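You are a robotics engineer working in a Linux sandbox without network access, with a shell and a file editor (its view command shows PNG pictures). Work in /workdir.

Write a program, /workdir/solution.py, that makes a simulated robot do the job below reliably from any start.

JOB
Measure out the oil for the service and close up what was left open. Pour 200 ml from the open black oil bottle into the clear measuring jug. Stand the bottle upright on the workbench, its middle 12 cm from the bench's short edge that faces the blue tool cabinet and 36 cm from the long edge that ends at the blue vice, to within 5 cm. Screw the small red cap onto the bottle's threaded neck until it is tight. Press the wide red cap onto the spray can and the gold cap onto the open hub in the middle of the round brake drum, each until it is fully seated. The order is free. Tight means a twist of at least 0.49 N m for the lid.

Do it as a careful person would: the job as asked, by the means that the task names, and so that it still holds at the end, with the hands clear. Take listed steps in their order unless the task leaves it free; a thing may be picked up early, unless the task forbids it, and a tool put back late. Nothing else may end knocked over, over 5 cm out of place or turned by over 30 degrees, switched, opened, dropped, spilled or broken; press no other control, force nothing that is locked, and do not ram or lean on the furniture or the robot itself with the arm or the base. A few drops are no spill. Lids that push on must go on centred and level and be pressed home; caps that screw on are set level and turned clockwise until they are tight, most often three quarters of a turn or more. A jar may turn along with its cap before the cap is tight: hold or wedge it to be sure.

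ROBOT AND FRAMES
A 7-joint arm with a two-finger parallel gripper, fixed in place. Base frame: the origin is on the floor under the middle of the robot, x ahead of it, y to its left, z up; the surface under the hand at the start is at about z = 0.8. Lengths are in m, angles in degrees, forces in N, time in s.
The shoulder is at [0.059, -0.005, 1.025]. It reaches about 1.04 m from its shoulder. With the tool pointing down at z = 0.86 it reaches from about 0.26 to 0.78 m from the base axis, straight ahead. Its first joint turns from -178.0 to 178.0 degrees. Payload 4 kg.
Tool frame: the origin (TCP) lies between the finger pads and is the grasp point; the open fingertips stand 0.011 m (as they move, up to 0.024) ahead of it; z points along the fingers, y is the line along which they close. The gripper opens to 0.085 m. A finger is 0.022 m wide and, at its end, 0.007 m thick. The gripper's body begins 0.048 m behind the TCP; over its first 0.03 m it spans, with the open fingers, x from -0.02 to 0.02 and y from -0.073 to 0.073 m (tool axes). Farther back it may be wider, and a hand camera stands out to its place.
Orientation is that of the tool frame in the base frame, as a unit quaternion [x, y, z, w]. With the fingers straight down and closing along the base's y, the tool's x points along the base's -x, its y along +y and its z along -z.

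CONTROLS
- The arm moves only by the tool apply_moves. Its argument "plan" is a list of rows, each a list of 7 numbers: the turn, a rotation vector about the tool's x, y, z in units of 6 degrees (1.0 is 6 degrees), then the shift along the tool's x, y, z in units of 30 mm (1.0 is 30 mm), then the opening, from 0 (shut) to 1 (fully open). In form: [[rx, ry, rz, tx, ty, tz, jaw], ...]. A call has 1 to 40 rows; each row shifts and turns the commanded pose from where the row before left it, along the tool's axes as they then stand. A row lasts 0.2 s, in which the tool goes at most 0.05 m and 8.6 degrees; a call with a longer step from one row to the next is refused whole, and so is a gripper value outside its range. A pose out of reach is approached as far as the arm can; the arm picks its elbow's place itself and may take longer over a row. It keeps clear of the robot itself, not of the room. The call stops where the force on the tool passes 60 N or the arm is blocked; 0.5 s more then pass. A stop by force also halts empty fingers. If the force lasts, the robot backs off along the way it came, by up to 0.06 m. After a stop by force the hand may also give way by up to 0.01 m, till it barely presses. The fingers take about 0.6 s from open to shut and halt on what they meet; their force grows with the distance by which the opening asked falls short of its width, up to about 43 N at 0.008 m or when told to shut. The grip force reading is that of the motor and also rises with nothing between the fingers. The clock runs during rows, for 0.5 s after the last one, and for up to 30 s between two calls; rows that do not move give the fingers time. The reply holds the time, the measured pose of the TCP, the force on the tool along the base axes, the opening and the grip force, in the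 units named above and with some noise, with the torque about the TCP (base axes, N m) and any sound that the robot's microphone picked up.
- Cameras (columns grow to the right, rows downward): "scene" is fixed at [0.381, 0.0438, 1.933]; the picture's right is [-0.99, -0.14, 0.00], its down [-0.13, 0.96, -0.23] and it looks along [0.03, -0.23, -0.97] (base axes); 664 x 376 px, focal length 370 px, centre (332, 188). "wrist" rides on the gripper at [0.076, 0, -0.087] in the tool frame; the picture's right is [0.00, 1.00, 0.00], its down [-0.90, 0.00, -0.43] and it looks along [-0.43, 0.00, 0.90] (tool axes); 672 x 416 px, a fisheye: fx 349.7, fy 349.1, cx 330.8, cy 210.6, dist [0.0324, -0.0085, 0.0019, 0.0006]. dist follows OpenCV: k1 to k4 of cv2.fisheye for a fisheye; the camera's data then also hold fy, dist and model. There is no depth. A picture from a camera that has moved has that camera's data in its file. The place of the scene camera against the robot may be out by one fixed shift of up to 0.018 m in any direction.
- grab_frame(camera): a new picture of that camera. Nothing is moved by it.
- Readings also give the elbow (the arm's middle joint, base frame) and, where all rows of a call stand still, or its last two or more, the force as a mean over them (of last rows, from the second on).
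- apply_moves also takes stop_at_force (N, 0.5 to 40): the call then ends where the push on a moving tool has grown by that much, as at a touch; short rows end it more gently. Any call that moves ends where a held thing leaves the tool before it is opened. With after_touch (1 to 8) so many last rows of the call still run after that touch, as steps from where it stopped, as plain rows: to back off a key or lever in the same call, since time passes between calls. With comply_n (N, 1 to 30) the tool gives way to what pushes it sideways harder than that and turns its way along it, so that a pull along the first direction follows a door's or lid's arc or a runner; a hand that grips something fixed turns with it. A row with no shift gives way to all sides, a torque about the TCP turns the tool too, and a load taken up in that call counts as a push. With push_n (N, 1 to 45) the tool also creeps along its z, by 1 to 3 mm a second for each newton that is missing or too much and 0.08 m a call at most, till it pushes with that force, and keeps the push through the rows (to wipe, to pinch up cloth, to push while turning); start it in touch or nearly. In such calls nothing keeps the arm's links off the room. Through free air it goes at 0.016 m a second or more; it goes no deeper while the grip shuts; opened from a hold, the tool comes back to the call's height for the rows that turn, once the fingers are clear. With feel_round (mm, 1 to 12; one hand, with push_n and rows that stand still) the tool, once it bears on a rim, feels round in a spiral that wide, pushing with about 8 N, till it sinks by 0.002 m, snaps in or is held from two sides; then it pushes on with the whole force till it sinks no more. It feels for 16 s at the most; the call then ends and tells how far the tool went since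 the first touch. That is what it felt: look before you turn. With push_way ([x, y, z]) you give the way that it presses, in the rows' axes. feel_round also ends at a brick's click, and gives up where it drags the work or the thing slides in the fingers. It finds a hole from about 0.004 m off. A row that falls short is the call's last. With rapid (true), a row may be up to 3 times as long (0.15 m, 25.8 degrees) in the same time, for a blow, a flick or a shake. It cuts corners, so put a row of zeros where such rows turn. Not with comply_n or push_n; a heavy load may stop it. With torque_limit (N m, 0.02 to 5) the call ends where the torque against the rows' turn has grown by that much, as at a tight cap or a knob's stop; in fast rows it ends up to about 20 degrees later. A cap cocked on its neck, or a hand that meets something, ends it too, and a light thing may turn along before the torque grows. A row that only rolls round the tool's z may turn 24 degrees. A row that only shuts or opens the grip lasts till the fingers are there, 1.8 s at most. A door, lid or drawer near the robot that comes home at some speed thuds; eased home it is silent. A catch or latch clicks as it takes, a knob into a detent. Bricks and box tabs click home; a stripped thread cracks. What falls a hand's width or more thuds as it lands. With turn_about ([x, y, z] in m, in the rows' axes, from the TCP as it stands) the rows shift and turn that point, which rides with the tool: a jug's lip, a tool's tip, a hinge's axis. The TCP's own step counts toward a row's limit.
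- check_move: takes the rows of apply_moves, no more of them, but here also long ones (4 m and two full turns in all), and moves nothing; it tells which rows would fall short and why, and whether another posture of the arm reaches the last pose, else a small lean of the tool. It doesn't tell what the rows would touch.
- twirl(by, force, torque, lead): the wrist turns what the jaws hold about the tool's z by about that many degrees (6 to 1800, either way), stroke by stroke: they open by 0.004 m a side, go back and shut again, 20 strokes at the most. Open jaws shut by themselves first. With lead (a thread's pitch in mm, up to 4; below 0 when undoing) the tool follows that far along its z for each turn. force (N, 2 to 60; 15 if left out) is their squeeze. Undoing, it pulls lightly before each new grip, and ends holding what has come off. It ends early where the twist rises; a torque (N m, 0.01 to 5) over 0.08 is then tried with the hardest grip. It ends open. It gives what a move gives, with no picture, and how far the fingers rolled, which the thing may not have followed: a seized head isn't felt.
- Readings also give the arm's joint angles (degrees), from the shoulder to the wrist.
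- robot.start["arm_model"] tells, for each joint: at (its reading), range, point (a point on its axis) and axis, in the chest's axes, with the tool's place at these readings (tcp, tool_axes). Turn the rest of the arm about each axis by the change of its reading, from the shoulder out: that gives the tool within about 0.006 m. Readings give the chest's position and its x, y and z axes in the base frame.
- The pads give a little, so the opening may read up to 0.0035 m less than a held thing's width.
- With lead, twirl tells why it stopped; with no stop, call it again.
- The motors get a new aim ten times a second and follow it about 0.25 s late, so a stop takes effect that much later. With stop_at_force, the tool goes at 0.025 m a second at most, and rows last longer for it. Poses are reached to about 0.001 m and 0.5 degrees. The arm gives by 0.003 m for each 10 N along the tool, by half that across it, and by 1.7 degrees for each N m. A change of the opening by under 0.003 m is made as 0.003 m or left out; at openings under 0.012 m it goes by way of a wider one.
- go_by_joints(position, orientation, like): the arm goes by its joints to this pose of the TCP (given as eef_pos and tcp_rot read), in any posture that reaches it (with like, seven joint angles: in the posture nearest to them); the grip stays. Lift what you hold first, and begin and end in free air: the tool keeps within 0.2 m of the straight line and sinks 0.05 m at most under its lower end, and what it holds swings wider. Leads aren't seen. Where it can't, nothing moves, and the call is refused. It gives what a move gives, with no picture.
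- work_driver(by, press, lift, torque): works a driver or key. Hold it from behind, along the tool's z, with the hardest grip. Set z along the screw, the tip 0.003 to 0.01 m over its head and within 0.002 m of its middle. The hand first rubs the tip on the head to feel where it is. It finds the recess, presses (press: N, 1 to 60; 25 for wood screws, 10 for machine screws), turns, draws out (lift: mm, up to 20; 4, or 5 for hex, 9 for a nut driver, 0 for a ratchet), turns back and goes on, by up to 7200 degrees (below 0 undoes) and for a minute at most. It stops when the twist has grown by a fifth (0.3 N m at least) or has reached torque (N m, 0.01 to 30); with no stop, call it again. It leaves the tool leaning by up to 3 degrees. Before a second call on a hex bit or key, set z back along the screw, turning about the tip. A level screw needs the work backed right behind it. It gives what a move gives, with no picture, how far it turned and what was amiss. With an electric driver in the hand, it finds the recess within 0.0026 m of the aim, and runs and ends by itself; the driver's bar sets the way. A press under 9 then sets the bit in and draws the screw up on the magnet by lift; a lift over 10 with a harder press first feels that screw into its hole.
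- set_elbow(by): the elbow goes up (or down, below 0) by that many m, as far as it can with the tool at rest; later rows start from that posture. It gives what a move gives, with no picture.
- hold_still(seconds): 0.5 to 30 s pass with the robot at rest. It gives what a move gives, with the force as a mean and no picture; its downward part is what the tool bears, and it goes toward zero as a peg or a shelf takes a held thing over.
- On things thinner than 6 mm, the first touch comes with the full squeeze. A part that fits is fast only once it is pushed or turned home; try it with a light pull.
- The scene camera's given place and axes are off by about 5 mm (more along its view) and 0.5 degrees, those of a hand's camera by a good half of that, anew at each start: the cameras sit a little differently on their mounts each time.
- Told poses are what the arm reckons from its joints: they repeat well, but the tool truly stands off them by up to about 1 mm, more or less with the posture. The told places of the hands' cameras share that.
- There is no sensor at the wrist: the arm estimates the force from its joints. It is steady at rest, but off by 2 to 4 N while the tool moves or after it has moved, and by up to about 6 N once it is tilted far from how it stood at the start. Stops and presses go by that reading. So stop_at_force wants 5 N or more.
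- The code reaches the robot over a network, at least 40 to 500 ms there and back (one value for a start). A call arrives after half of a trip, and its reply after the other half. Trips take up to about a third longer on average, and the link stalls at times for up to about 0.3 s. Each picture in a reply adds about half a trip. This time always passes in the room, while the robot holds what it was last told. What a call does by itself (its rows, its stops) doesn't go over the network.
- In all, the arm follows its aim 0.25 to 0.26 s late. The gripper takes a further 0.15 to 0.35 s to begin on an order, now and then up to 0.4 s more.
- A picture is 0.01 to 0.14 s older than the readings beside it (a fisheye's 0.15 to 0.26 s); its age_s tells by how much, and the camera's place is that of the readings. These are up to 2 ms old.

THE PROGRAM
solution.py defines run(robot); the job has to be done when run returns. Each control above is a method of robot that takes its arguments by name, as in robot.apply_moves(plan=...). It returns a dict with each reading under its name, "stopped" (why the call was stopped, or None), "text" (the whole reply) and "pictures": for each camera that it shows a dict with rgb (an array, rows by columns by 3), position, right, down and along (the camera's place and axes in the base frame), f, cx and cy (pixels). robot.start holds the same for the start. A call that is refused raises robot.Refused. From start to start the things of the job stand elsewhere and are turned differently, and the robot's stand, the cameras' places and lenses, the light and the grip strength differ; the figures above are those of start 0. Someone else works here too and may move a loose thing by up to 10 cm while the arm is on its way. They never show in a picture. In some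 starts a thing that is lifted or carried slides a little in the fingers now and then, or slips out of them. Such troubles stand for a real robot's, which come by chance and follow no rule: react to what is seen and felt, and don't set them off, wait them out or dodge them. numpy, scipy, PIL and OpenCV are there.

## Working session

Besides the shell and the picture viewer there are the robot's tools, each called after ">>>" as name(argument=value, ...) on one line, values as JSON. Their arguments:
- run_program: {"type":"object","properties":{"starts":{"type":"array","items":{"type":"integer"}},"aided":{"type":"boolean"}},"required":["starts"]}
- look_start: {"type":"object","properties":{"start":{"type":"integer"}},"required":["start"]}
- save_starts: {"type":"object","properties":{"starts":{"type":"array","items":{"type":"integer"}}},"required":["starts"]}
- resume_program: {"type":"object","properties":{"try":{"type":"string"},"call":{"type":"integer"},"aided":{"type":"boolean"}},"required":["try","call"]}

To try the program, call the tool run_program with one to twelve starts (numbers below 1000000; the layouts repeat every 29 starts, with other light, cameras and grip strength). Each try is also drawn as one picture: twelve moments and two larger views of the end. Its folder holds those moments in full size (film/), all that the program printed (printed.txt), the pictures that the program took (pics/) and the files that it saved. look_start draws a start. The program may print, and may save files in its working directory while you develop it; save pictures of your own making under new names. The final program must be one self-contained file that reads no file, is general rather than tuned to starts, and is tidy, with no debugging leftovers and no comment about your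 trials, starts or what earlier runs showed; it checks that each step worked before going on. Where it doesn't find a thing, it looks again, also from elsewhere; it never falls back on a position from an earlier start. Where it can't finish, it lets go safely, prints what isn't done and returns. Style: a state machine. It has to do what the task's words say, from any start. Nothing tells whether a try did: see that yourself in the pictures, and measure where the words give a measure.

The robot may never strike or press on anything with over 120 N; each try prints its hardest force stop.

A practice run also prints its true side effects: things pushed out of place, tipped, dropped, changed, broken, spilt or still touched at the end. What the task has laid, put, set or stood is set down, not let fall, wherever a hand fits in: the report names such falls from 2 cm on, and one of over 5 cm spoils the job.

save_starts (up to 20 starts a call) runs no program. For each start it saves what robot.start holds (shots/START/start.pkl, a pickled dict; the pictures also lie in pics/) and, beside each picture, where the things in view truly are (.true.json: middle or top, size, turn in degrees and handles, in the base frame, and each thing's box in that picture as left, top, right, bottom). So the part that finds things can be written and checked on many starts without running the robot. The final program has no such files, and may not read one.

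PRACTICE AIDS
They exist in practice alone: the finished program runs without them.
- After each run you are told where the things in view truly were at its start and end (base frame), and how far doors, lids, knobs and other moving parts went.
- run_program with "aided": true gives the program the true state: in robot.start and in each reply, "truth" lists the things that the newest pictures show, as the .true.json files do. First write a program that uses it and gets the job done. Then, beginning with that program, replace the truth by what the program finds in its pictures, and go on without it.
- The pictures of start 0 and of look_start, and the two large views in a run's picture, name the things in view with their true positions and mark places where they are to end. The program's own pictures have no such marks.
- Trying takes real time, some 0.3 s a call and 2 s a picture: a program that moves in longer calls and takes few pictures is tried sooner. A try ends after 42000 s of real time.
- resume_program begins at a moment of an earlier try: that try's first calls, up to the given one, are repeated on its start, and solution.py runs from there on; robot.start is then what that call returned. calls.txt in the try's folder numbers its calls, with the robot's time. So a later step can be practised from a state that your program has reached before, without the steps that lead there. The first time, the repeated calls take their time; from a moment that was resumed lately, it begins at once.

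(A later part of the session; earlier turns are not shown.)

```bash
cd /workdir; cat dev/p4_find.py
```

```text
def ring(radius, height, count=48):
    return circle(radius, count) + height * UP


def oblong(length, width, corner, height, middle=0.0):
    """A level rectangle with round corners."""
    points = circle(corner, 32) @ turn(UP, 360 / 64)
    return points + np.sign(points) * [length / 2 - corner, width / 2 - corner, 0] + [middle, 0, height]


def lathed(*profile):
    return np.concatenate([ring(radius, height) for radius, height in profile])


class Shape:
    """The looks of a thing, about the middle of its foot.

    parts are convex clouds of points; rims are closed edges that show from above; cues are what singles it out
    on the bench: (map, height, inner radius, outer radius, weight); sure is the least fit that is believed.
    """

    def __init__(self, sure, height, parts, rims=(), cues=(), colour=None):
        self.sure, self.height = sure, height
        self.parts, self.rims, self.cues, self.colour = parts, list(rims), cues, colour
        self.radius = max((np.abs(part[:, 1]).max() for part in parts), default=0)

    def hulls(self, view, pose):
        pixels = [view.pixel(part @ pose[1].T + pose[0]).astype(np.float32) for part in self.parts]
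        corners = [cv2.convexHull(uv, returnPoints=False)[:, 0] for uv in pixels]
        return [(part[i], uv[i]) for part, uv, i in zip(self.parts, pixels, corners)]

    def outline(self, view, pose):
        """Points along the edges: where they are, their normals in the picture, which are contour, which are seen."""
        hulls = self.hulls(view, pose)
        found = []
        for k, loop in enumerate([hull[0] for hull in hulls] + self.rims):
            loop = np.concatenate([loop, loop[:1]])
            steps = np.linalg.norm(np.diff(view.pixel(loop @ pose[1].T + pose[0]), axis=0), axis=1)
            way = np.concatenate([[0], np.cumsum(steps)])
            marks = np.linspace(0, way[-1], int(np.clip(way[-1] / 4, 16, 100)), endpoint=False)
            points, ahead, behind = (np.stack([np.interp(marks + shift, way, c, period=way[-1]) for c in loop.T], 1)
                                     for shift in (0, 1.5, -1.5))
            uv, a, b = (view.pixel(x @ pose[1].T + pose[0]) for x in (points, ahead, behind))
            outer = np.ones(len(uv), bool)
            for j, (_, other) in enumerate(hulls):
                if j != k < len(hulls):
                    outer &= [cv2.pointPolygonTest(other, point, False) < 0 for point in uv.tolist()]
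            normals = unit((a - b) @ [[0, -1], [1, 0]] + 1e-9)
            seen = sample(view.free, uv[None])[0] > 0.99
            found.append([part[outer] for part in (points, normals, np.full(len(uv), k < len(hulls)), seen)])
        return [np.concatenate(part) for part in zip(*found)]


SHAPES = {
    "small cap": Shape(
        0.7, 0.022, [lathed((0.0197, 0), (0.0197, 0.0195), (0.0185, 0.021))], [],
        [("red", 0.012, 0, 0.018, 1), ("red", 0.012, 0.03, 0.038, -2), ("edge", 0.018, 0.018, 0.023, 0.5)], "red"),
    "wide cap": Shape(
        0.7, 0.046, [lathed((0.0322, 0), (0.0317, 0.042), (0.0287, 0.045))], [],
        [("red", 0.023, 0.018, 0.032, 1), ("red", 0.023, 0.056, 0.066, -1), ("edge", 0.04, 0.03, 0.036, 0.5)], "red"),
    "gold cap": Shape(
        0.58, 0.03, [lathed((0.024, 0), (0.028, 0.0095), (0.028, 0.012), (0.022, 0.0272), (0.01, 0.03))], [],
        [("gold", 0.012, 0, 0.028, 1.5), ("gold", 0.012, 0.04, 0.05, -1.5), ("edge", 0.012, 0.026, 0.031, 0.5)],
        "gold"),
    "drum": Shape(
        0.4, 0.068, [lathed((0.0933, 0), (0.0933, 0.0076), (0.0866, 0.0465), (0.0851, 0.0485))],
        [ring(0.0291, 0.0677), ring(0.0237, 0.0677)],
        [("rust", 0.048, 0.068, 0.082, 1), ("rust", 0.048, 0, 0.04, -1), ("edge", 0.048, 0.083, 0.089, 0.5)]),
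    "can": Shape(
        0.3, 0.161, [lathed((0.0323, 0), (0.0321, 0.1265), (0.0245, 0.1426), (0.016, 0.149))],
        [ring(0.0319, 0.1265), ring(0.016, 0.149)],
        [("edge", 0.127, 0.029, 0.035, 1), ("edge", 0.149, 0.013, 0.019, 0.5), ("red", 0.004, 0.026, 0.035, 0.6),
         ("red", 0.04, 0, 0.028, -0.5), ("bench", 0.127, 0, 0.028, -0.5), ("dark", 0.127, 0, 0.028, -0.5),
         ("red", 0.127, 0, 0.028, -0.5)]),
    "jug": Shape(
        0.26, 0.145, [lathed((0.0507, 0.002), (0.056, 0.14), (0.0592, 0.144))],
        [ring(0.0592, 0.144), ring(0.0478, 0.0044)],
        [("edge", 0.144, 0.056, 0.062, 1.5), ("edge", 0.004, 0.045, 0.052, 1.5), ("dark", 0.127, 0, 0.04, -0.5),
         ("red", 0.127, 0, 0.04, -1)]),
    "bottle": Shape(
        0.55, 0.223,
        [np.concatenate([oblong(0.1095, 0.046, 0.0186, 0), oblong(0.1175, 0.054, 0.0186, 0.008),
                         oblong(0.1175, 0.054, 0.0186, 0.147), oblong(0.1017, 0.0524, 0.0242, 0.1626),
                         ring(0.0185, 0.194)]), lathed((0.0165, 0.194), (0.0165, 0.21))], [],
        [("dark", 0.16, 0, 0.026, 0.6), ("dark", 0.2, 0, 0.016, 0.4), ("bench", 0.012, 0, 0.026, -0.5),
         ("bench", 0.09, 0, 0.026, -0.5), ("dark", 0.16, 0.075, 0.09, -0.6), ("dark", 0.012, 0.075, 0.09, -0.3)],
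        "dark"),
    "handle": Shape(
        0.1, 0.145, [np.concatenate([oblong(0.035, 0.017, 0.002, h, 0.078) for h in (0.124, 0.131)]),
                     np.concatenate([oblong(0.011, 0.017, 0.002, h, 0.0955) for h in (0.031, 0.124)])],
        [np.array([[-0.0713 + 0.0203 * abs(k), 0.03 * k, 0.144] for k in (-1, 0, 1, 0)])]),
    "vice": Shape(
        0.55, 0.125, [np.concatenate([oblong(0.13, 0.17, 0.022, h) for h in (0, 0.014)]),
                     np.concatenate([oblong(0.054, 0.142, 0.003, h, 0.0565) for h in (0.082, 0.125)])], [],
        [("blue", 0.04, 0, 0.05, 1), ("blue", 0.0, 0.1, 0.14, -1), ("blue", 0.127, 0, 0.05, 0.3)], "blue"),
    "corner": Shape(0.3, 0, [], [np.outer(np.abs(np.linspace(-0.6, 0.6, 61)), way) for way in ((-1, 0, 0), (0, -1, 0))]),
}

# The bottle as it shows from close by, when it is held from one end.
BOTTLE_IN_HAND = Shape(
    0.55, 0.223,
    [np.concatenate([oblong(0.1175, 0.057, 0.0186, 0.008), oblong(0.1187, 0.0537, 0.0197, 0.147),
                     oblong(0.0994, 0.053, 0.0265, 0.156), oblong(0.0631, 0.046, 0.0223, 0.166)]),
     np.concatenate([oblong(0.0631, 0.046, 0.0223, 0.166), oblong(0.0714, 0.0432, 0.0216, 0.177),
                     oblong(0.0531, 0.0437, 0.0218, 0.186), ring(0.0165, 0.1976)]),
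     lathed((0.0165, 0.1976), (0.0164, 0.21))], [ring(0.0164, 0.21)])
# The rim of each cap's top, which shows from close by.
TOP_RIMS = {"gold cap": ring(0.022, 0.0272), "wide cap": ring(0.03, 0.0445), "small cap": ring(0.019, 0.0205)}
CAP_ON_BOTTLE = 0.205 * UP, LEVEL


def resting(name, middle, tilt, yaw):
    """The pose of a thing that stands (tilt 0), lies with its top toward the yaw (90) or stands on its top (180)."""
    half, rot = SHAPES[name].height / 2, turn(UP, yaw) @ turn([0, 1, 0], tilt)
    return at(middle, SHAPES[name].radius if tilt == 90 else half) - half * rot[:, 2], rot


def middle_of(name, pose):
    return pose[0] + SHAPES[name].height / 2 * pose[1][:, 2]


def tilt_of(pose):
    """The tilt of the resting pose that is nearest to this one."""
    return 90 * round(slant(pose) / 90)


def settled(name, pose):
    """The resting pose on the bench that is nearest to this one."""
    middle, tilt = resting(name, middle_of(name, pose), tilt_of(pose), 0), tilt_of(pose)
    rot = turn(np.cross(UP, pose[1][:, 2]) + 1e-12, tilt - slant(pose)) @ pose[1]
    return middle_of(name, middle) - SHAPES[name].height / 2 * rot[:, 2], rot


class Chart:
    """Views laid over one another on level planes, where what lies at a plane's height comes out sharp."""

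    def __init__(self, views, centre, half):
        self.views, self.grid = views, Grid(centre, half, 0.003)
        self.pixels = {}

    def layer(self, kind, height):
        """The sum of a map over the views, and the number of views that see each cell."""
        if height not in self.pixels:
            points = self.grid.points(height).astype(np.float32)
            self.pixels[height] = [view.pixel(points) for view in self.views]
        total = count = 0
        for view, uv in zip(self.views, self.pixels[height]):
            free = cv2.erode(sample(view.free, uv), np.ones((3, 3)))
            if kind == "edge":
                total = total + edge_map(sample(view.colours, uv)) * free[..., None]
            else:
                total = total + sample(view.maps[kind], uv) * free
            count = count + free
        return total, count

    def response(self, cues):
        score = 0
        for kind, height, inner, outer, weight in cues:
            offsets = Grid((0, 0), outer, self.grid.cell).points(0)
            radius, angle = np.hypot(offsets[..., 0], offsets[..., 1]), np.arctan2(offsets[..., 1], offsets[..., 0])
            kernel = np.float32((radius >= inner) & (radius <= outer))
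            kernel /= kernel.sum()
            total, count = self.layer(kind, height)
            if kind == "edge":
                total = sum(cv2.filter2D(total[..., k], -1, kernel * wave(2 * angle))
                            for k, wave in enumerate((np.cos, np.sin)))
            else:
                total = cv2.filter2D(total, -1, kernel)
            score = score + weight * total / np.maximum(cv2.filter2D(count, -1, kernel), min(1.5, len(self.views) * 0.7))
        return score

    def candidates(self, shape, allowed, count=4):
        """The likeliest places of a thing, with their scores."""
        xy = self.grid.points(0)[..., :2]
        score = np.where(allowed(xy), self.response(shape.cues), -9)
        for _ in range(count):
            place, value = self.grid.peak(score)
            score[np.linalg.norm(xy - place, axis=-1) < 0.045] = -9
            yield place, value


def fit(shape, views, pose, spread, rounds=5, frame=LEVEL):
    """Moves a pose (foot, axes) until the shape's edges lie on those of the views. Gives the pose and how well.

    spread tells how far the pose may be off along and about the axes of frame.
    """
    random = np.random.default_rng(0)
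    outlines = [shape.outline(view, pose) for view in views]
    whole = np.mean([len(seen) for *_, seen in outlines])
    evidence = max(sum(seen.sum() for *_, seen in outlines), (0.45 if len(views) == 1 else 1.2) * whole)
    outlines = [[part[seen] for part in parts] for *parts, seen in outlines]
    pivot = shape.height / 2 * UP

    def moved(changes):
        rot = Rotation.from_rotvec(changes[:, 3:] @ frame.T, degrees=True).as_matrix() @ pose[1]
        return pose[0] + changes[:, :3] @ frame.T + pose[1] @ pivot - rot @ pivot, rot

    def scores(changes):
        p, rot = moved(changes)
        total = np.zeros(len(changes))
        for view, (points, normals, contour) in zip(views, outlines):
            if len(points):
                uv = view.pixel(p[:, None] + points @ rot.transpose(0, 2, 1))
                wave = np.stack([normals[:, 0] ** 2 - normals[:, 1] ** 2, 2 * normals.prod(1)], 1)
                total += (sample(view.edges, uv) * wave).sum((1, 2))
                if shape.colour:
                    inside, outside = (sample(view.maps[shape.colour], uv + side * normals) for side in (-3, 3))
                    total += 0.5 * (inside - outside) @ contour
        return total / evidence

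    best = np.zeros(6)
    changes = random.uniform(-1, 1, (300, 6)) * spread
    for _ in range(rounds):
        changes[0] = best
        values = scores(changes)
        elite = changes[np.argsort(-values)[:10]]
        best = elite[0]
        changes = best + random.normal(0, 0.45, (100, 10)) @ (elite - elite.mean(0))
    p, rot = moved(best[None])
    return (p[0], rot[0]), float(values.max())


def level_spread(shift, spin=0.0):
    return np.array([shift, shift, 0, 0, 0, spin])


def best_fit(shape, views, poses, spread, frame=LEVEL):
    """The best fit from several first guesses."""
    pose = max((fit(shape, views, pose, spread, 3, frame) for pose in poses), key=lambda result: result[1])[0]
    return fit(shape, views, fit(shape, views, pose, spread / 2, 5, frame)[0], spread / 5, 5, frame)


def locate(name, chart, allowed, tilts=(0,)):
    """Where a thing rests within the allowed area, at one of these tilts: (pose, how well it fits)."""
    found = []
    for place, likely in chart.candidates(SHAPES[name], allowed):
        for tilt in tilts:
            if name == "vice":
                yaws, spread = azimuth_of(-place) + np.arange(-75, 76, 25), level_spread(0.035, 14)
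            elif name == "bottle":
                yaws, spread = range(0, 180, 30), level_spread(0.02, 17)
            else:
                yaws, spread = (range(0, 360, 30), level_spread(0.012, 17)) if tilt == 90 else ([0], level_spread(0.007))
            pose, quality = best_fit(SHAPES[name], chart.views, [resting(name, place, tilt, yaw) for yaw in yaws], spread)
            quality *= bool(allowed(middle_of(name, pose)[:2]))
            found.append((quality + 0.5 * likely, pose, quality))
    return max(found, key=lambda result: result[0])[1:]


def shows_hollow(name, view, pose):
    """Whether a standing cap shows its inside, which lies in shade, rather than its top."""
    top = at(pose[0], SHAPES[name].height)
    away, radius = azimuth_of(top - view.place), 0.95 * TOP_RIMS[name][:, 0].max()
    far_half = top + [[share * radius * heading(away + aside) for aside in range(-75, 76, 15)]
                      for share in (0.5, 0.7, 0.85)]
    around = view.pixel(Grid(top, 0.15, 0.005).points(0))
    bench = sample(view.rgb[..., 0], around)[sample(view.maps["bench"], around) > 0.5]
    return len(bench) > 50 and np.percentile(sample(view.rgb[..., 0], view.pixel(far_half)), 25) < 0.92 * np.median(bench)


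# The heights of the jug's floor, and of where the oil's band seems to begin.
JUG_FLOOR, BAND_FOOT = 0.0031, 0.001


def jug_radius(height):
    return 0.0466 + 0.072 * height


def jug_millilitres(level):
    return 1e6 * np.pi / (3 * 0.072) * (jug_radius(level) ** 3 - jug_radius(JUG_FLOOR) ** 3)


def read_oil(view, jug):
    """The millilitres in the jug, from the amber band that the oil makes on its near wall; None if none shows."""
    heights = np.arange(-0.012, 0.065, 0.0002)
    ways = np.array([heading(azimuth_of(view.place - jug) + aside) for aside in range(-35, 36)])
    uv = view.pixel(jug + jug_radius(heights)[:, None, None] * ways + heights[:, None, None] * UP)
    colours = np.log(sample(view.rgb, uv) + 10)
    red, amber = (ndimage.gaussian_filter1d(np.median(colours[..., 0] - colours[..., k], 1), 4) for k in (1, 2))
    rising = int(np.argmax(np.diff(amber[:110])))
    bare, full = amber[:rising + 1].min(), amber[rising:rising + 60].max()
    falling = rising + 20 + np.flatnonzero(red[rising + 20:] < red[rising:-20] - 0.045)
    if full - bare < 0.08 or not len(falling):
        return None
    low = heights[np.flatnonzero(amber[:rising + 60] < bare + 0.2 * (full - bare))[-1]]
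    camera = view.place[2] - BENCH_Z
    return jug_millilitres((heights[falling[0]] - low) * camera / (camera - low) + BAND_FOOT)
```

```bash
cd /workdir; cat dev/p3_view.py; cat dev/x_log.py dev/x_nopour.py dev/build.sh dev/plan29.py
```

```text
# ------------------------------------------------------------------------------------------------------ vision

CAMERA_AT = np.array([0.0761, 0.0, -0.0865])
CAMERA_SLANT = 25.5
CAMERA_AXES = np.array([[0.0, 1, 0], [-1, 0, 0], [0, 0, 1]]) @ turn([0, 1, 0], CAMERA_SLANT)


def camera_pose(place, azimuth, lean):
    """The tool's pose that puts the hand's camera at a place, looking down and by lean toward the azimuth."""
    rot = leaning(azimuth, lean + CAMERA_SLANT)
    return place - rot @ CAMERA_AT, rot


def fingertip(width):
    """How far the fingertips stand ahead of the TCP at this opening."""
    return 0.0247 - 0.057 * (1 - np.sqrt(1 - ((width / 2 - 0.0053) / 0.057) ** 2))


def sample(image, uv):
    """The picture's values at these pixels (an array of any shape by 2)."""
    flat = np.nan_to_num(uv).astype(np.float32).reshape(-1, uv.shape[-2], 2)
    values = cv2.remap(image, flat, None, cv2.INTER_LINEAR, borderMode=cv2.BORDER_CONSTANT)
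    return values.reshape(uv.shape[:-1] + image.shape[2:])


def ramp(value, low, high):
    return np.clip((value - low) / (high - low), 0, 1)


class Grid:
    """A square map of the bench's plane: rows follow y, columns follow x."""

    def __init__(self, centre, half, cell):
        count = int(round(half / cell))
        self.cell, self.size = cell, 2 * count + 1
        self.corner = np.asarray(centre[:2], float) - count * cell

    def points(self, height):
        y, x = np.mgrid[:self.size, :self.size] * self.cell
        return np.stack([x + self.corner[0], y + self.corner[1], np.full(x.shape, BENCH_Z + height)], -1)

    def read(self, values, xy):
        index = (xy - self.corner) / self.cell
        return ndimage.map_coordinates(values, [index[..., 1], index[..., 0]], order=1, mode="nearest")

    def peak(self, values):
        row, column = np.unravel_index(np.argmax(values), values.shape)
        return self.corner + self.cell * np.array([column, row]), float(values[row, column])


class Lens:
    """The hand camera's fisheye model, in the camera's axes."""

    def __init__(self, picture):
        self.focal = np.array([picture["f"], picture["fy"]])
        self.centre = np.array([picture["cx"], picture["cy"]])
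        self.bend = np.array([*picture["dist"][::-1], 1.0])
        self.shape = picture["rgb"].shape[:2]

    def pixel(self, points):
        off = np.hypot(points[..., 0], points[..., 1]) + 1e-12
        angle = np.arctan2(off, points[..., 2])
        return points[..., :2] * (angle * np.polyval(self.bend, angle ** 2) / off)[..., None] * self.focal + self.centre

    def ray(self, pixels):
        flat = (np.asarray(pixels, float) - self.centre) / self.focal
        angle = bent = np.linalg.norm(flat, axis=-1, keepdims=True) + 1e-12
        for _ in range(6):
            angle = bent / np.polyval(self.bend, angle ** 2)
        return np.concatenate([flat * np.sin(angle) / bent, np.cos(angle)], -1)


def hand_mask(shape, width):
    """Where a picture is free of the fingers at this opening."""
    mask = np.ones(shape, np.uint8)
    shut = 1 - width / 0.085
    left = np.array([[-9, 425], [-9, 375], [40, 325], [120, 322], [180, 250], [222, 250], [226, 312], [198, 392],
                     [255, 392], [340, 398], [340, 425]], float)
    left[2:8] += shut * np.array([[95, -20], [115, -25], [122, -15], [116, -15], [116, -15], [140, 0]])
    cv2.fillPoly(mask, [np.int32(left), np.int32(np.column_stack([664 - left[:, 0], left[:, 1]]))], 0)
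    mask[-40:, -12:] = 0
    return cv2.erode(mask, cv2.getStructuringElement(cv2.MORPH_ELLIPSE, (25, 25)), borderValue=1).astype(np.float32)


def edge_map(colours):
    """Edges as two channels, cos and sin of twice the normal's angle, each times the edge's distinctness."""
    gx, gy = (cv2.Sobel(colours, -1, *way, scale=0.125) for way in ((1, 0), (0, 1)))
    xx, yy, xy = (gx * gx).sum(2), (gy * gy).sum(2), (gx * gy).sum(2)
    strength = np.sqrt(xx + yy) + 1e-6
    scale = strength * (2 * cv2.GaussianBlur(strength, (0, 0), 3) + 0.012)
    return np.dstack([xx - yy, 2 * xy]) / scale[..., None]


class View:
    """A picture of the hand's camera, with the camera's pose corrected by the mount's error."""

    def __init__(self, picture, width=0.085, mount=np.zeros(6)):
        self.lens = Lens(picture)
        self.rgb = picture["rgb"].astype(np.float32)
        self.free = hand_mask(self.lens.shape, width)
        self.told = np.array(picture["position"]), np.array([picture["right"], picture["down"], picture["along"]])
        self.correct(mount)
        mix = np.float32([[1, -1, 0], [0, 1, -1], [1 / 3, 1 / 3, 1 / 3]])
        self.colours = np.log(cv2.GaussianBlur(self.rgb, (0, 0), 0.7) + 10) @ mix.T
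        self.edges = edge_map(self.colours)
        self.maps = {}

    def correct(self, mount):
        place, axes = self.told
        self.place = place + mount[:3] @ axes
        self.axes = Rotation.from_rotvec(mount[3:]).as_matrix() @ Rotation.from_matrix(axes).as_matrix()

    def balance(self, tint):
        """Sorts the pixels into colour classes, relative to the bench, whose tint is given."""
        red, yellow = (self.colours[..., :2] - tint).transpose(2, 0, 1)
        red = np.where((self.rgb[..., 0] > 243) & (self.rgb[..., 2] < 240), np.maximum(red, 0), red)
        light = self.colours[..., 2]
        off = np.hypot(cv2.GaussianBlur(red, (0, 0), 1.5), cv2.GaussianBlur(yellow, (0, 0), 1.5))
        benchlike = light[(off < 0.03) & (self.free > 0) & (light > 4.3)]
        light = light - (np.median(benchlike) if len(benchlike) > 2000 else 5.2)
        self.maps = {
            "red": ramp(red, 0.15, 0.35),
            "rust": ramp(red, 0.05, 0.15) * ramp(red, 0.5, 0.35) * ramp(light, -0.8, -0.5),
            "gold": ramp(yellow - red, 0.08, 0.22) * ramp(light, -0.7, -0.4),
            "oil": ramp(yellow, 0.05, 0.12) * ramp(light, -0.15, -0.35),
            "blue": ramp(-yellow, 0.2, 0.35),
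            "dark": ramp(light, -0.45, -0.85),
            "bench": ramp(off, 0.07, 0.035) * ramp(light, -0.7, -0.45) * ramp(light, 0.4, 0.25)}

    def hide(self, shape, pose, margin=9):
        """Takes the pixels that a thing covers out of use."""
        for _, hull in shape.hulls(self, pose):
            hull = np.int32(np.clip(hull, -2000, 2000))
            cv2.fillPoly(self.free, [hull], 0)
            cv2.polylines(self.free, [hull], True, 0, 2 * margin)

    def pixel(self, points):
        return self.lens.pixel((points - self.place) @ self.axes.T)

    def ray(self, pixels):
        return self.lens.ray(pixels) @ self.axes


def bench_tint(views):
    """The commonest tint among the light pixels of views that mostly show the bench."""
    tints = np.concatenate([cv2.GaussianBlur(view.colours, (0, 0), 2)[40:240:4, 130:540:4].reshape(-1, 3)
                            for view in views])
    tints = tints[tints[:, 2] > np.median(tints[:, 2]) - 0.3, :2]
    tint = np.median(tints, 0)
    for _ in range(10):
        tint = tints[np.linalg.norm(tints - tint, axis=1) < 0.025].mean(0)
    return tint


def find_mount(views):
    """The error of the camera's mount (shift, turn), from features that several views have in common."""
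    sift = cv2.SIFT_create(1200, contrastThreshold=0.008, enable_precise_upscale=True)
    features = []
    for view in views:
        points, codes = sift.detectAndCompute(view.rgb.mean(2).astype(np.uint8), view.free.astype(np.uint8))
        features.append((view.lens.ray([point.pt for point in points]), codes))
    matches = []
    for i, j in zip(*np.triu_indices(len(views), 1)):
        if np.linalg.norm(views[i].place - views[j].place) > 0.04:
            for best, second in cv2.BFMatcher().knnMatch(features[i][1], features[j][1], k=2):
                if best.distance < 0.8 * second.distance:
                    matches.append((i, j, *features[i][0][best.queryIdx], *features[j][0][best.trainIdx]))
    matches = np.array(matches)

    def misses(mount):
        """By what angle the two rays of each match miss each other, and the height at which they pass."""
        for view in views:
            view.correct(mount)
        places, axes = np.array([view.place for view in views]), np.array([view.axes for view in views])
        i, j = matches[:, :2].astype(int).T
        a, b = np.einsum("nk,nkl->nl", matches[:, 2:5], axes[i]), np.einsum("nk,nkl->nl", matches[:, 5:], axes[j])
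        base, normal = places[j] - places[i], np.cross(a, b)
        depth = (np.cross(base, b) * normal).sum(1) / (normal ** 2).sum(1)
        miss = (base * unit(normal)).sum(1) / np.abs(depth)
        return miss, (places[i, 2] + depth * a[:, 2] - BENCH_Z) * np.linalg.norm(normal, axis=1) / np.abs(depth)

    matches = matches[np.abs(misses(np.zeros(6))[0]) < 0.025]
    spread = np.array([0.003] * 3 + [0.005] * 3)
    mount = np.zeros(6)
    for tolerance, flat in ((0.004, 0), (0.0015, 0.012), (0.001, 0.005), (0.001, 0.003)):
        on_bench = np.abs(misses(mount)[1]) < flat

        def errors(x):
            miss, height = misses(x * spread)
            return np.concatenate([miss / tolerance, height[on_bench] / tolerance, x])

        mount = optimize.least_squares(errors, mount / spread, loss="cauchy").x * spread
    return mount


# ---- dev logging (not part of the final program)
import os, pickle, sys, time
_LOG=open('log.txt','w'); _N=[0]; _TRUTH=[None]; _JOB=[None]; _T0=time.time()
def log(*a):
    t=_JOB[0].arm.reply['time'] if _JOB[0] else 0
    print('%6.1f'%t,*a,file=_LOG,flush=True)
def _key(t):
    n=t['name']
    if n=='lid': return 'small cap' if max(t['size'])<0.055 else 'wide cap'
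    return {'grease cap':'gold cap','motor oil bottle':'bottle','measuring jug':'jug','penetrating oil can':'can','brake drum':'drum','mower cylinder head':'head'}.get(n)
_SEEN={}; TORQUE=True
def _true(name):
    t=(_TRUTH[0] or {}).get(name)
    if t is None: return None
    c=np.array(t['centre'])
    return c-0.015*heading(t['yaw']) if name=='jug' else c
def _mid(name,pose): return pose[0]+pose[1][:,2]*{'bottle':.1115,'small cap':.011,'wide cap':.023,'gold cap':.015,'can':.081}.get(name,0)
class _Robot:
    def __init__(s,r): s.r=r; s.start=r.start; s.Refused=r.Refused; s.n=0
    def __getattr__(s,k):
        f=getattr(s.r,k)
        def g(**kw):
            s.n+=1
            try: r=f(**kw)
            except s.r.Refused as e: log('   REFUSED',k,str(e)[:150]); raise
            extra=[l for l in r['text'].split('\n') if l.split(':')[0].strip() not in ('time','eef_pos','tcp_rot','force','torque','gripper_width','grasp_force','joint angles','elbow','chest position','chest axes','mean force','',"joints allow a turn about the tool's z of",'stops so far') and k!='grab_frame']
            opt={a:b for a,b in kw.items() if a in('push_n','feel_round','stop_at_force')}
            roll=k=='apply_moves' and sys._getframe(4).f_code.co_name=='twist'
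            if r.get('stopped') or any('heard' in l for l in extra) or ('push_n' in opt and not roll):
                log('   #%d'%s.n,k,opt,r['eef_pos'],'F',r['force'],'w',r['gripper_width'],'|'.join(extra)[:200])
            if r.get('truth'):
                _TRUTH[0]={_key(t):t for t in r['truth'] if _key(t)}
                for n,t in _TRUTH[0].items():
                    held=_JOB[0] and (n in _JOB[0].eye.held or (n=='small cap' and n in _JOB[0].seated))
                    if n in _SEEN and not held and not _SEEN[n][2] and np.linalg.norm(np.array(t['centre'])-_SEEN[n][0])>0.004: log('   MOVED',n,_SEEN[n][0],'(t=%.1f)'%_SEEN[n][1],'->',t['centre'],'yaw',t['yaw'],'tilt',t['tilt'])
                    _SEEN[n]=(t['centre'],_JOB[0].arm.reply['time'],held)
            if TORQUE and roll:
                T=_TRUTH[0] or {}; rel='rel %.1f yaw %.1f tilt %s'%(wrapped(T['small cap']['yaw']-T['bottle']['yaw'],180),T['bottle']['yaw'],T['bottle']['tilt']) if 'small cap' in T and 'bottle' in T else ''
                log('      roll',round(kw['plan'][0][2]*6,1),'az %.1f'%facing(Rotation.from_quat(r['tcp_rot']).as_matrix()),'T',r['torque'],'F',r['force'],r['eef_pos'],rel)
            s.last=r
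            return r
        return g
def _snap(self,_f=Eye.snap):
    v=_f(self); r=self.robot.last; _N[0]+=1; who=sys._getframe(1).f_code.co_name
    pickle.dump({'pic':r['pictures']['wrist'],'p':self.arm.p,'R':self.arm.rot,'w':self.arm.width,'truth':_TRUTH[0] if r.get('truth') else None,'mount':self.mount,'tint':self.tint,'things':dict(self.things),'held':dict(self.held),'who':who,'corner':self.corner},open('v%02d.pkl'%_N[0],'wb'))
    return v
Eye.snap=_snap
_Q=[]
def best_fit(*a,_f=best_fit,**k):
    r=_f(*a,**k); _Q.append(r[1]); return r
def _spot(self,name,*views,_f=Eye.spot):
    _Q.clear(); r=_f(self,name,*views); t=_true(name); P=self.things[name]
    log('  v%02d spot'%_N[0],name,'moved',None if r is None else round(r*1e3,1),'q',np.round(_Q[:5],2),'tilt',tilt_of(P),*(('err',(1e3*(_mid(name,P)-t)[:2]).round(1),'true tilt',_TRUTH[0][name]['tilt']) if t is not None else (P[0].round(4),)))
    return r
Eye.spot=_spot
def _survey(self,names,*a,_f=Eye.survey):
    r=_f(self,names,*a); log('  v%02d survey'%_N[0],{n:self.things[n][0][:2].round(3).tolist() if n in self.things else None for n in names},'missed',r); return r
Eye.survey=_survey
def _refit(self,name,view,_f=Eye.refit_load):
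    b=self.held[name]; a=_f(self,name,view); t=(_TRUTH[0] or {}).get(name); W=chain(self.arm.pose,a)
    log('  v%02d refit'%_N[0],name,'same' if a is b else (1e3*(_mid(name,a)-_mid(name,b))).round(1),round(angle_between(a[1],b[1]),1),'w',self.arm.width,*(('err',(1e3*(np.array(t['centre'])-_mid(name,W))).round(1),'tilt',t['tilt'],'model %.1f'%np.degrees(np.arccos(min(1,W[1][2,2])))) if t else ()))
    return a
Eye.refit_load=_refit
def _follow(self,poses,*a,_f=Arm.follow,**k):
    r=_f(self,poses,*a,**k)
    if not r and not self.reply['stopped']: log('   SHORT',(1e3*(self.p-poses[-1][0])).round(1),round(angle_between(self.rot,poses[-1][1]),1),self.reply['joint angles'],self.reply['text'][-200:].replace('\n','|'))
    return r
Arm.follow=_follow
def read_oil(*a,_f=read_oil):
    r=_f(*a); log('  v%02d OIL'%_N[0],r); return r
def _weigh(self,n,_f=Gauge.weigh):
    _f(self,n); j=_JOB[0]; t=np.degrees(np.arccos(np.clip(j.arm.rot[2]@j.eye.held['bottle'][1][:,2],-1,1))); w=self.weights(); T=(_TRUTH[0] or {}).get('bottle',{})
    log('      weigh tilt %.2f F %.3f'%(t,n),'n',len(self.rest),'poured %.1f ahead %.1f left %.0f sd %.0f'%(self.poured(t,0),self.poured(t,1.4),w@self.left,np.sqrt(w@self.left**2-(w@self.left)**2)),'true tilt',T.get('tilt'),'real %.0f'%(time.time()-_T0))
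Gauge.weigh=_weigh
def _remains(self,_f=Gauge.remains):
    r=_f(self); w=self.weights(); log('  METERED %.1f sd %.1f left %.0f brisk %.1f scale %.2f'%(w@self.out,np.sqrt(max(0,w@self.out**2-(w@self.out)**2)),r,w@self.briskness,w@self.scale)); return r
Gauge.remains=_remains
def _wrap(name,show=False):
    f=getattr(Job,name)
    def g(self,*a,**k):
        if not show: log('#%d'%self.robot.n,name,self.duty,'(real %.0f)'%(time.time()-_T0))
        try: r=f(self,*a,**k)
        except Trouble as e:
            if not show: log('TROUBLE',e)
            raise
        if show: log('    ',name,[x for x in a if isinstance(x,(int,float,str))],'->',r if r is not None else '','w',self.arm.width,self.arm.reply['grasp_force'],'z',self.arm.p[2],'lean %.0f'%np.degrees(np.arccos(-np.clip(self.arm.rot[2,2],-1,1))))
        return r
    g.__name__=name; setattr(Job,name,g)
for _n in 'survey choose take_cap fetch_cap set_cap press_cap check_cap take_bottle find_jug check_oil aim pour stand_bottle run_down wedge check_bottle recover finish shift put_down'.split():
    if hasattr(Job,_n): _wrap(_n)
for _n in 'tighten take set_down'.split(): _wrap(_n,True)
SKIP=()
def run(robot):
    job=_JOB[0]=Job(_Robot(robot))
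    if 'pour' in SKIP:
        def pour(self): self.tip(0); self.oil,self.oil_unread=200.,True; return self.stand_bottle
        Job.pour=pour
    for d in SKIP:
        if d in job.todo: job.todo.remove(d)
    try: job.run()
    finally: log('end: calls',job.robot.n,'real %.0f s'%(time.time()-_T0),'cpu %.0f'%time.process_time(),'todo',job.todo,'failures',dict(job.failures))
SKIP=('pour',)
#!/bin/bash
# usage: build.sh [extra files]  -> /workdir/solution.py
cd /workdir/dev && cat p[0-9]_*.py "$@" > ../solution.py && python3 -m py_compile ../solution.py
# dry planning over all layouts with truth instead of vision
from lib import *
loadlib(globals(),['x_truth.py'])
class TrueEye(Eye):
    def survey(s,names,swing=0):
        if s.corner is not None: return []
        T=s.T; Rb=turn(UP,T['yaw']); s.corner=at(T['corner'],0),Rb; s.note('vice',(at(T['B'](.2545,.43),0),Rb))
        T['jug']=T['jugbox']-0.015*heading(T['jug_yaw'])[:2]
        for n in names:
            k=n.split()[0]; s.note(n,(at(T[k],0),turn(UP,T.get(k+'_yaw',0))))
        g=Grid(0.6*heading(azimuth_of(s.middle)),0.6,0.003); xy=g.points(0)[...,:2]; b=(xy-T['B'](0,0))@Rb[:2,:2]
        d=np.minimum(np.linalg.norm(xy-T['head'],axis=-1)-0.068,np.hypot(np.maximum(0,b[...,0]+0.36),np.maximum(0,0.1-b[...,1])))
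        s.room.layers=[(g,d,CLUTTER_HEIGHT)]; s.bare=g,np.ones_like(d)
        s.arm.reach([[camera_pose(at(0.53*heading(azimuth_of(s.middle)-24),0.52),azimuth_of(s.middle)-24,-3)]])
        return []
    def snap(s): return None
    def past_load(s,v): return v
    def refit_load(s,n,v): return s.held[n]
    def spot(s,*a): return 0.0
    def follow_others(s,*a): return False
Eye.oil_in_jug=lambda s,_f=Eye.oil_in_jug:(_f(s),200)[1]
read_oil=lambda *a:200
def best_fit(sh,v,g,sp): return (g[0][0],j.eye.things['bottle'][1]@turn(UP,37)),1
Job.check_hold=lambda *a:None
Job.fit_to_pour=lambda s:True
Arm.grips=lambda s:bool(j.eye.held)
Job.tighten=lambda s,*a:(s.arm.roll([2]*22),True)[1]
def _press(s,*a,**k): s.sounds='snap'
Arm.press=_press
_touch=Arm.touch
def touch(s,p,f): _touch(s,p,f); return f==7
Arm.touch=touch
Gauge.poured=lambda s,t,a: 200 if t>92 or t==0 else 0
Gauge.tilt_for=lambda s,e: STEEPEST
_reach=Arm.reach
def reach(s,paths,costs=0.0,upright=None,**k):
    nm=sys._getframe(1).f_code.co_name
    if nm in('face','survey'): return _reach(s,paths,costs,upright,**k)
    o=s.options(paths,**k); t=time.time(); i=_reach(s,paths,costs,upright,**k); c=min(x[0] for x in o if x[1]==i)
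    if nm=='take' and sys._getframe(2).f_code.co_name=='shift': nm='SHIFT'
    if nm=='take' and sys._getframe(2).f_code.co_name=='fetch_cap': nm='FETCH'
    R=paths[i][-1][1]; print('%s %d/%.1f/%.0f'%(nm[:5],len(o),c,np.degrees(np.arccos(-np.clip(R[2,2],-1,1)))),end='|'); return i
Arm.reach=reach
def make(i):
    global LV,j
    LV=[0,200]; rb=Dry(i,Kinematics); j=Job(rb); j.eye=TrueEye(rb,j.arm,j.room); j.eye.T=layout(i); return j
if __name__=='__main__':
  for i in map(int,sys.argv[1:]):
    make(i); t=time.time(); print(i,end=' ')
    j.run(); print(' %.0fs'%(time.time()-t),flush=True)
```

```bash
cd /workdir; grep -n -A3 -B6 REFUSED runs/038_start1/log.txt | cut -c1-260 | head -60; grep -l REFUSED runs/0*/log.txt; sed -n 100,115p runs/038_start1/calls.txt | cut -c1-300
```

```text
42- 185.4   v19 spot bottle moved 1.6 q [1.31 1.31 1.31 1.32 0.  ] tilt 0 err [-0.5 -0.9] true tilt 0
43- 198.5      take ['bottle', 0.02] -> 2 w 0.0556 37.1 z 0.9738 lean 69
44- 198.5 #104 find_jug oil (real 222)
45- 201.6   v20 refit bottle [1.1 1.  0.6] 0.5 w 0.0556 err [-0.8  0.8 -0.7] tilt 0 model 0.3
46- 201.6   v20 spot jug moved 2.0 q [0.35 0.35 0.28 0.26 0.16] tilt 0 err [ 1.5 -2.6] true tilt 0
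47- 201.6 #107 aim oil (real 228)
48: 206.8    REFUSED go_by_joints it found no way there; nothing moved
49: 206.8    REFUSED go_by_joints it found no way there; nothing moved
50- 213.1    #114 go_by_joints {} [0.9293, -0.3356, 0.9297] F [-3.6, 2.2, -6.9] w 0.0556 stopped: the arm was blocked; the commanded pose is now the measured one
51- 214.0 TROUBLE the arm was stopped on its way: the arm was blocked; the commanded pose is now the measured one
52- 214.0 #114 recover oil (real 248)
runs/028_start8/log.txt
runs/034_start33/log.txt
runs/034_start5/log.txt
runs/035_start4/log.txt
runs/035_start8/log.txt
runs/036_start5/log.txt
runs/036_start8/log.txt
runs/037_start8/log.txt
runs/038_start1/log.txt
runs/039_start23/log.txt
100 186.9 s apply_moves
101 193.4 s apply_moves
102 195.0 s apply_moves
103 197.0 s apply_moves
104 198.5 s apply_moves
105 200.4 s go_by_joints
106 201.6 s hold_still
107 201.8 s grab_frame
108 204.8 s go_by_joints
109 206.8 s go_by_joints
110 209.6 s apply_moves
111 213.1 s go_by_joints
112 214.0 s go_by_joints
113 215.2 s hold_still
114 216.3 s apply_moves
115 217.8 s apply_moves
```

```bash
cd /workdir; cut -c1-250 runs/039_start21/log.txt; cat runs/039_start21/calls.txt | cut -c1-200 | sed -n 20,80p; cat dev/dry.py dev/lib.py dev/show.py
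```

```text
   0.0 #0 survey survey (real 0)
  31.3   v06 survey {'drum': [0.621, -0.545], 'bottle': [0.516, -0.008], 'jug': [0.699, -0.059], 'can': [0.649, -0.328], 'wide cap': [0.701, -0.404], 'gold cap': [0.368, -0.453], 'small cap': [0.382, -0.298]} missed []
  31.3 #18 choose survey (real 38)
  31.3 #18 take_bottle oil (real 38)
  46.9   v07 spot bottle moved 1.0 q [1.15 1.15 1.15 0.39 0.14] tilt 0 err [ 0.9 -1.1] true tilt 0
  61.5   v08 spot bottle moved 0.6 q [1.37 1.36 1.37 0.17 1.37] tilt 0 err [ 1.2 -0.5] true tilt 0
  76.5 TROUBLE the fingers don't hold the bottle
  76.5 #33 recover oil (real 93)
  77.9    #35 apply_moves {} [0.4971, 0.0099, 0.9982] F [-2.5, -1.1, -2.9] w 0.0365 stopped in row 2: the held thing left the tool; the commanded pose is now the measured one
  81.0    #37 apply_moves {} [0.4961, 0.0108, 0.9983] F [-2.5, -0.3, 2.3] w 0.0365 stopped in row 3: the force on the tool passed its limit at 73 N (the readings are from after the stop); the commanded pose is now the measured one
  82.5 TROUBLE a move fell short: stopped in row 3: the force on the tool passed its limit at 73 N (the readings are from after the stop); the commanded pose is now the measured one
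  82.5 #37 recover oil (real 103)
  87.8 #41 put_down oil (real 110)
  91.2   v09 refit bottle same 0.0 w 0.036 err [-30.3  60.9 -72.8] tilt 9 model 0.1
  91.2    #45 apply_moves {} [0.4638, -0.0182, 1.0037] F [-1.2, 0.1, -3.7] w 0.036 stopped in row 6: the force on the tool passed its limit at 70 N (the readings are from after the stop); the commanded pose is now the measured one
  94.2 TROUBLE a move fell short: stopped in row 6: the force on the tool passed its limit at 70 N (the readings are from after the stop); the commanded pose is now the measured one
  94.2 TROUBLE a move fell short: stopped in row 6: the force on the tool passed its limit at 70 N (the readings are from after the stop); the commanded pose is now the measured one
  94.2 #45 recover oil (real 119)
  99.6 #49 put_down oil (real 126)
 102.6   v10 refit bottle same 0.0 w 0.036 err [-30.5  61.5 -72.4] tilt 9 model 0.2
 102.6    #53 apply_moves {} [0.4635, -0.0187, 1.0038] F [-1.4, 2.7, -3.4] w 0.036 stopped in row 6: the force on the tool passed its limit at 70 N (the readings are from after the stop); the commanded pose is now the measured one
 105.7 TROUBLE a move fell short: stopped in row 6: the force on the tool passed its limit at 70 N (the readings are from after the stop); the commanded pose is now the measured one
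 105.7 TROUBLE a move fell short: stopped in row 6: the force on the tool passed its limit at 70 N (the readings are from after the stop); the commanded pose is now the measured one
 105.7 #53 recover oil (real 134)
 107.0    #55 apply_moves {'stop_at_force': 7} [0.4629, -0.0188, 1.0038] F [-1.4, 0.5, -4.9] w 0.036 stopped in row 2: the force on the tool changed by as much as was asked; the commanded pose now lies on the row's line, as far along as the tool got
 110.2    #57 apply_moves {} [0.4625, -0.0188, 1.0541] F [-1.3, 0.4, -2.0] w 0.0848 heard: thud
 111.9    #58 apply_moves {} [0.4631, -0.0191, 1.1041] F [-1.0, 2.4, -2.3] w 0.0848 heard: thud
 111.9    MOVED bottle [0.314, 0.162, 0.171] (t=110.2) -> [0.228, 0.276, 0.029] yaw 55.0 tilt 90
 113.6 #58 survey oil (real 269)
 150.8   v16 survey {'drum': [0.621, -0.544], 'bottle': None, 'jug': [0.698, -0.059], 'can': [0.649, -0.328], 'wide cap': [0.701, -0.404], 'gold cap': [0.368, -0.453], 'small cap': [0.382, -0.298]} missed ['bottle']
 184.5   v22 survey {'bottle': None} missed ['bottle']
 213.3   v28 survey {'bottle': None} missed ['bottle']
 213.3 #115 choose survey (real 1184)
 213.3 #115 check_bottle bottle (real 1184)
 213.3 TROUBLE the bottle has not been found
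 213.3 #115 recover bottle (real 1184)
 221.3 #119 survey bottle (real 1194)
 247.2   v34 survey {'drum': [0.621, -0.544], 'bottle': None, 'jug': [0.698, -0.059], 'can': [0.649, -0.328], 'wide cap': [0.701, -0.404], 'gold cap': [0.368, -0.453], 'small cap': [0.382, -0.297]} missed ['bottle']
 278.2   v40 survey {'bottle': None} missed ['bottle']
 304.9   v46 survey {'bottle': None} missed ['bottle']
 304.9 #173 choose survey (real 1362)
 304.9 #173 check_bottle bottle (real 1362)
 304.9 TROUBLE the bottle has not been found
 304.9 #173 recover bottle (real 1362)
 312.3 #177 survey bottle (real 1371)
 339.3   v52 survey {'drum': [0.621, -0.544], 'bottle': None, 'jug': [0.698, -0.059], 'can': [0.649, -0.328], 'wide cap': [0.701, -0.404], 'gold cap': [0.368, -0.453], 'small cap': [0.382, -0.298]} missed ['bottle']
 372.6   v58 survey {'bottle': None} missed ['bottle']
 401.5   v64 survey {'bottle': None} missed ['bottle']
 401.5 #231 choose survey (real 1549)
 401.5 #231 check_bottle bottle (real 1549)
 401.5 TROUBLE the bottle has not been found
 401.5 #231 recover bottle (real 1549)
 408.8 #235 survey bottle (real 1558)
 435.8   v70 survey {'drum': [0.621, -0.544], 'bottle': None, 'jug': [0.699, -0.059], 'can': [0.649, -0.328], 'wide cap': [0.701, -0.404], 'gold cap': [0.368, -0.453], 'small cap': [0.382, -0.298]} missed ['bottle']
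 467.8   v76 survey {'bottle': None} missed ['bottle']
 496.3   v82 survey {'bottle': None} missed ['bottle']
 496.3 #289 choose survey (real 1731)
 496.3 #289 check_bottle bottle (real 1731)
 496.3 TROUBLE the bottle has not been found
 496.3 #289 recover bottle (real 1731)
 504.6 #293 survey bottle (real 1742)
 531.5   v88 survey {'drum': [0.621, -0.544], 'bottle': None, 'jug': [0.698, -0.059], 'can': [0.649, -0.328], 'wide cap': [0.701, -0.404], 'gold cap': [0.368, -0.453], 'small cap': [0.382, -0.298]} missed ['bottle']
 562.5   v94 survey {'bottle': None} missed ['bottle']
 589.5   v100 survey {'bottle': None} missed ['bottle']
 589.5 #347 choose survey (real 1908)
 589.5 #347 take_bottle oil (real 1908)
 589.5 TROUBLE the bottle has not been found
 589.5 #347 recover oil (real 1908)
 596.8 #351 survey oil (real 1918)
 623.8   v106 survey {'drum': [0.621, -0.544], 'bottle': None, 'jug': [0.698, -0.059], 'can': [0.649, -0.328], 'wide cap': [0.701, -0.404], 'gold cap': [0.368, -0.453], 'small cap': [0.382, -0.298]} missed ['bottle']
 656.3   v112 survey {'bottle': None} missed ['bottle']
 684.8   v118 survey {'bottle': None} missed ['bottle']
 684.8 #405 choose survey (real 2082)
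 684.8 #405 check_bottle bottle (real 2082)
 684.8 TROUBLE the bottle has not been found
 684.8 #405 recover bottle (real 2082)
 692.5 #409 survey bottle (real 2092)
 720.7   v124 survey {'drum': [0.621, -0.544], 'bottle': None, 'jug': [0.698, -0.059], 'can': [0.649, -0.328], 'wide cap': [0.701, -0.404], 'gold cap': [0.368, -0.453], 'small cap': [0.382, -0.298]} missed ['bottle']
 752.8   v130 survey {'bottle': None} missed ['bottle']
 780.7   v136 survey {'bottle': None} missed ['bottle']
 780.7 #463 choose survey (real 2261)
 780.7 #463 finish survey (real 2261)
 784.0 end: calls 464 real 2264 s cpu 82 todo ['oil', 'bottle'] failures {'oil': 5, 'bottle': 5}
20 45.5 s go_by_joints
21 46.9 s hold_still
22 47.3 s grab_frame
23 52.8 s go_by_joints
24 55.3 s go_by_joints
25 57.8 s go_by_joints
26 60.2 s go_by_joints
27 61.5 s hold_still
28 61.9 s grab_frame
29 63.4 s apply_moves
30 70.0 s apply_moves
31 71.7 s apply_moves
32 73.9 s apply_moves
33 76.5 s apply_moves
34 77.9 s hold_still
35 79.9 s apply_moves
36 81.0 s apply_moves
37 82.5 s apply_moves
38 83.9 s hold_still
39 85.0 s apply_moves
40 86.1 s apply_moves
41 87.8 s apply_moves
42 89.9 s go_by_joints
43 91.2 s hold_still
44 91.6 s grab_frame
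45 94.2 s apply_moves
46 95.6 s hold_still
47 96.9 s apply_moves
48 98.0 s apply_moves
49 99.6 s apply_moves
50 101.2 s go_by_joints
51 102.6 s hold_still
52 103.0 s grab_frame
53 105.7 s apply_moves
54 107.0 s hold_still
55 108.3 s apply_moves
56 110.2 s apply_moves
57 111.9 s apply_moves
58 113.6 s apply_moves
59 117.2 s go_by_joints
60 120.6 s go_by_joints
61 124.1 s go_by_joints
62 127.5 s go_by_joints
63 128.8 s hold_still
64 129.2 s grab_frame
65 131.9 s go_by_joints
66 133.2 s hold_still
67 133.6 s grab_frame
68 136.3 s go_by_joints
69 137.7 s hold_still
70 138.0 s grab_frame
71 140.0 s go_by_joints
72 141.3 s hold_still
73 141.7 s grab_frame
74 144.8 s go_by_joints
75 146.2 s hold_still
76 146.7 s grab_frame
77 149.4 s go_by_joints
78 150.8 s hold_still
79 151.2 s grab_frame
80 159.4 s go_by_joints
from lib import *
import os
loadlib(globals(),['x_truth.py',sys.argv[1]])
i=int(sys.argv[2]); _l=layout; layout=lambda k=None:_l(i)
os.chdir('/tmp'); run(Dry(i,Kinematics))
import glob,pickle,json,sys,time
def loadlib(g,extra=()):
    src=''.join(open(f).read() for f in sorted(glob.glob('/workdir/dev/p[0-9]_*.py'))+list(extra))
    open('/tmp/lib_all.py','w').write(src)
    exec(compile(src,'/tmp/lib_all.py','exec'),g)
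class Still:
    class Refused(Exception): pass
    def __init__(s,i): s.start=pickle.load(open(f'/workdir/shots/{i}/start.pkl','rb'))
import numpy as np
from scipy.spatial.transform import Rotation as _R
class Dry(Still):
    """kinematics-only stand-in"""
    def __init__(s,i,K):
        super().__init__(i); s.kin=K(s.start); s.q=np.radians(s.start['joint angles']); s.w=0.085; s.t=0; s.log=[]; s.sync()
    def sync(s):
        p,R=s.kin.forward(s.q)[:2]; s.p,s.R=p[0],R[0]
    def rep(s,stopped=None):
        s.log.append(s.q.copy())
        return {'time':s.t,'eef_pos':s.p.tolist(),'tcp_rot':_R.from_matrix(s.R).as_quat().tolist(),'joint angles':np.degrees(s.q).tolist(),'gripper_width':s.w,'grasp_force':0,'stopped':stopped,'text':'','force':[0,0,0],'mean force':[0,0,0],'torque':[0,0,0],'pictures':{}}
    def go_by_joints(s,position,orientation,like): s.q=np.radians(like); s.sync(); s.t+=3; return s.rep()
    def hold_still(s,seconds): s.t+=seconds; return s.rep()
    def grab_frame(s,camera): r=s.rep(); r['pictures']=s.start['pictures']; return r
    def _go(s,plan):
        q,p,R=s.q,s.p,s.R
        for r in plan:
            p=p+R@np.array(r[3:6])*0.03; R=R@_R.from_rotvec(np.array(r[:3])*6,degrees=True).as_matrix()
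            q2,ok=s.kin.inverse(p,R,q,10)
            if not ok[0]: return q,False
            q=q2[0]
        return q,True
    def check_move(s,plan): return {'text':'every row is in reach' if s._go(plan)[1] else 'would fall short'}
    def apply_moves(s,plan,**k):
        s.q,ok=s._go(plan); s.sync(); s.w=plan[-1][6]*0.085; s.t+=0.2*len(plan)+0.5; return s.rep()
from t20 import *
ims=[]
for a in sys.argv[1:]:
    run,n=a.split(':'); d,v=load(run,int(n)); im=bgr(v.rgb)
    cv2.putText(im,a,(4,16),0,0.5,(0,255,255),1); ims.append(im)
while len(ims)%2: ims.append(ims[0]*0)
cv2.imwrite('v.png',np.vstack([np.hstack(ims[i:i+2]) for i in range(0,len(ims),2)]))
```

```bash
cd /workdir/dev; grep -h REFUSED ../runs/0*/log.txt | sort | uniq -c | cut -c1-200; cat t20.py; python3 show.py 039_21:8 039_21:9 039_21:10 038_1:20
```

```text
     16    9.8    REFUSED go_by_joints it found no way there; nothing moved
      4   66.9    REFUSED go_by_joints it found no way there; nothing moved
      2   84.6    REFUSED go_by_joints it found no way there; nothing moved
      2   85.2    REFUSED go_by_joints it found no way there; nothing moved
      1   87.7    REFUSED go_by_joints it found no way there; nothing moved
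      4  105.1    REFUSED go_by_joints it found no way there; nothing moved
      1  118.4    REFUSED go_by_joints it found no way there; nothing moved
      1  190.2    REFUSED go_by_joints it found no way there; nothing moved
      1  194.1    REFUSED go_by_joints it found no way there; nothing moved
      2  206.8    REFUSED go_by_joints it found no way there; nothing moved
      1  210.1    REFUSED go_by_joints it found no way there; nothing moved
      1  218.5    REFUSED go_by_joints it found no way there; nothing moved
      2  225.1    REFUSED go_by_joints it found no way there; nothing moved
      2  258.1    REFUSED go_by_joints it found no way there; nothing moved
      1  260.0    REFUSED go_by_joints it found no way there; nothing moved
      1  471.9    REFUSED go_by_joints it found no way there; nothing moved
      4  482.3    REFUSED go_by_joints it found no way there; nothing moved
      4  543.5    REFUSED go_by_joints it found no way there; nothing moved
      4  604.8    REFUSED go_by_joints it found no way there; nothing moved
      4  665.2    REFUSED go_by_joints it found no way there; nothing moved
      4  726.8    REFUSED go_by_joints it found no way there; nothing moved
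      4  787.0    REFUSED go_by_joints it found no way there; nothing moved
from sv import *
def load(run,n):
    d=pickle.load(open(f'/workdir/runs/{run}/v{n:02d}.pkl','rb')); v=View(d['pic'],d['w'],d['mount']); v.balance(d['tint']); return d,v
if __name__=='__main__':
    ims=[]
    for run,n in (('028_start33',9),('028_start2',9),('028_start8',12),('028_start2',12),('028_start8',21),('028_start8',18)):
        d,v=load(run,n); (name,pose),=d['held'].items(); W=chain((d['p'],d['R']),pose)
        pts,nm,ct,sn=SHAPES[name].outline(v,W); uv=v.pixel(pts@W[1].T+W[0]); im=bgr(v.rgb)
        for u,s in zip(uv,sn): cv2.circle(im,tuple(np.int32(u)),1,(0,255,0) if s else (255,0,255),-1)
        ims.append(im)
    cv2.imwrite('v.png',np.vstack([np.hstack(ims[i:i+2]) for i in (0,2,4)]))Traceback (most recent call last):
  File "/workdir/dev/show.py", line 4, in <module>
    run,n=a.split(':'); d,v=load(run,int(n)); im=bgr(v.rgb)
                            ~~~~^^^^^^^^^^^^
  File "/workdir/dev/t20.py", line 3, in load
    d=pickle.load(open(f'/workdir/runs/{run}/v{n:02d}.pkl','rb')); v=View(d['pic'],d['w'],d['mount']); v.balance(d['tint']); return d,v
                  ~~~~^^^^^^^^^^^^^^^^^^^^^^^^^^^^^^^^^^^^^^^^^^
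FileNotFoundError: [Errno 2] No such file or directory: '/workdir/runs/039_21/v08.pkl'
```

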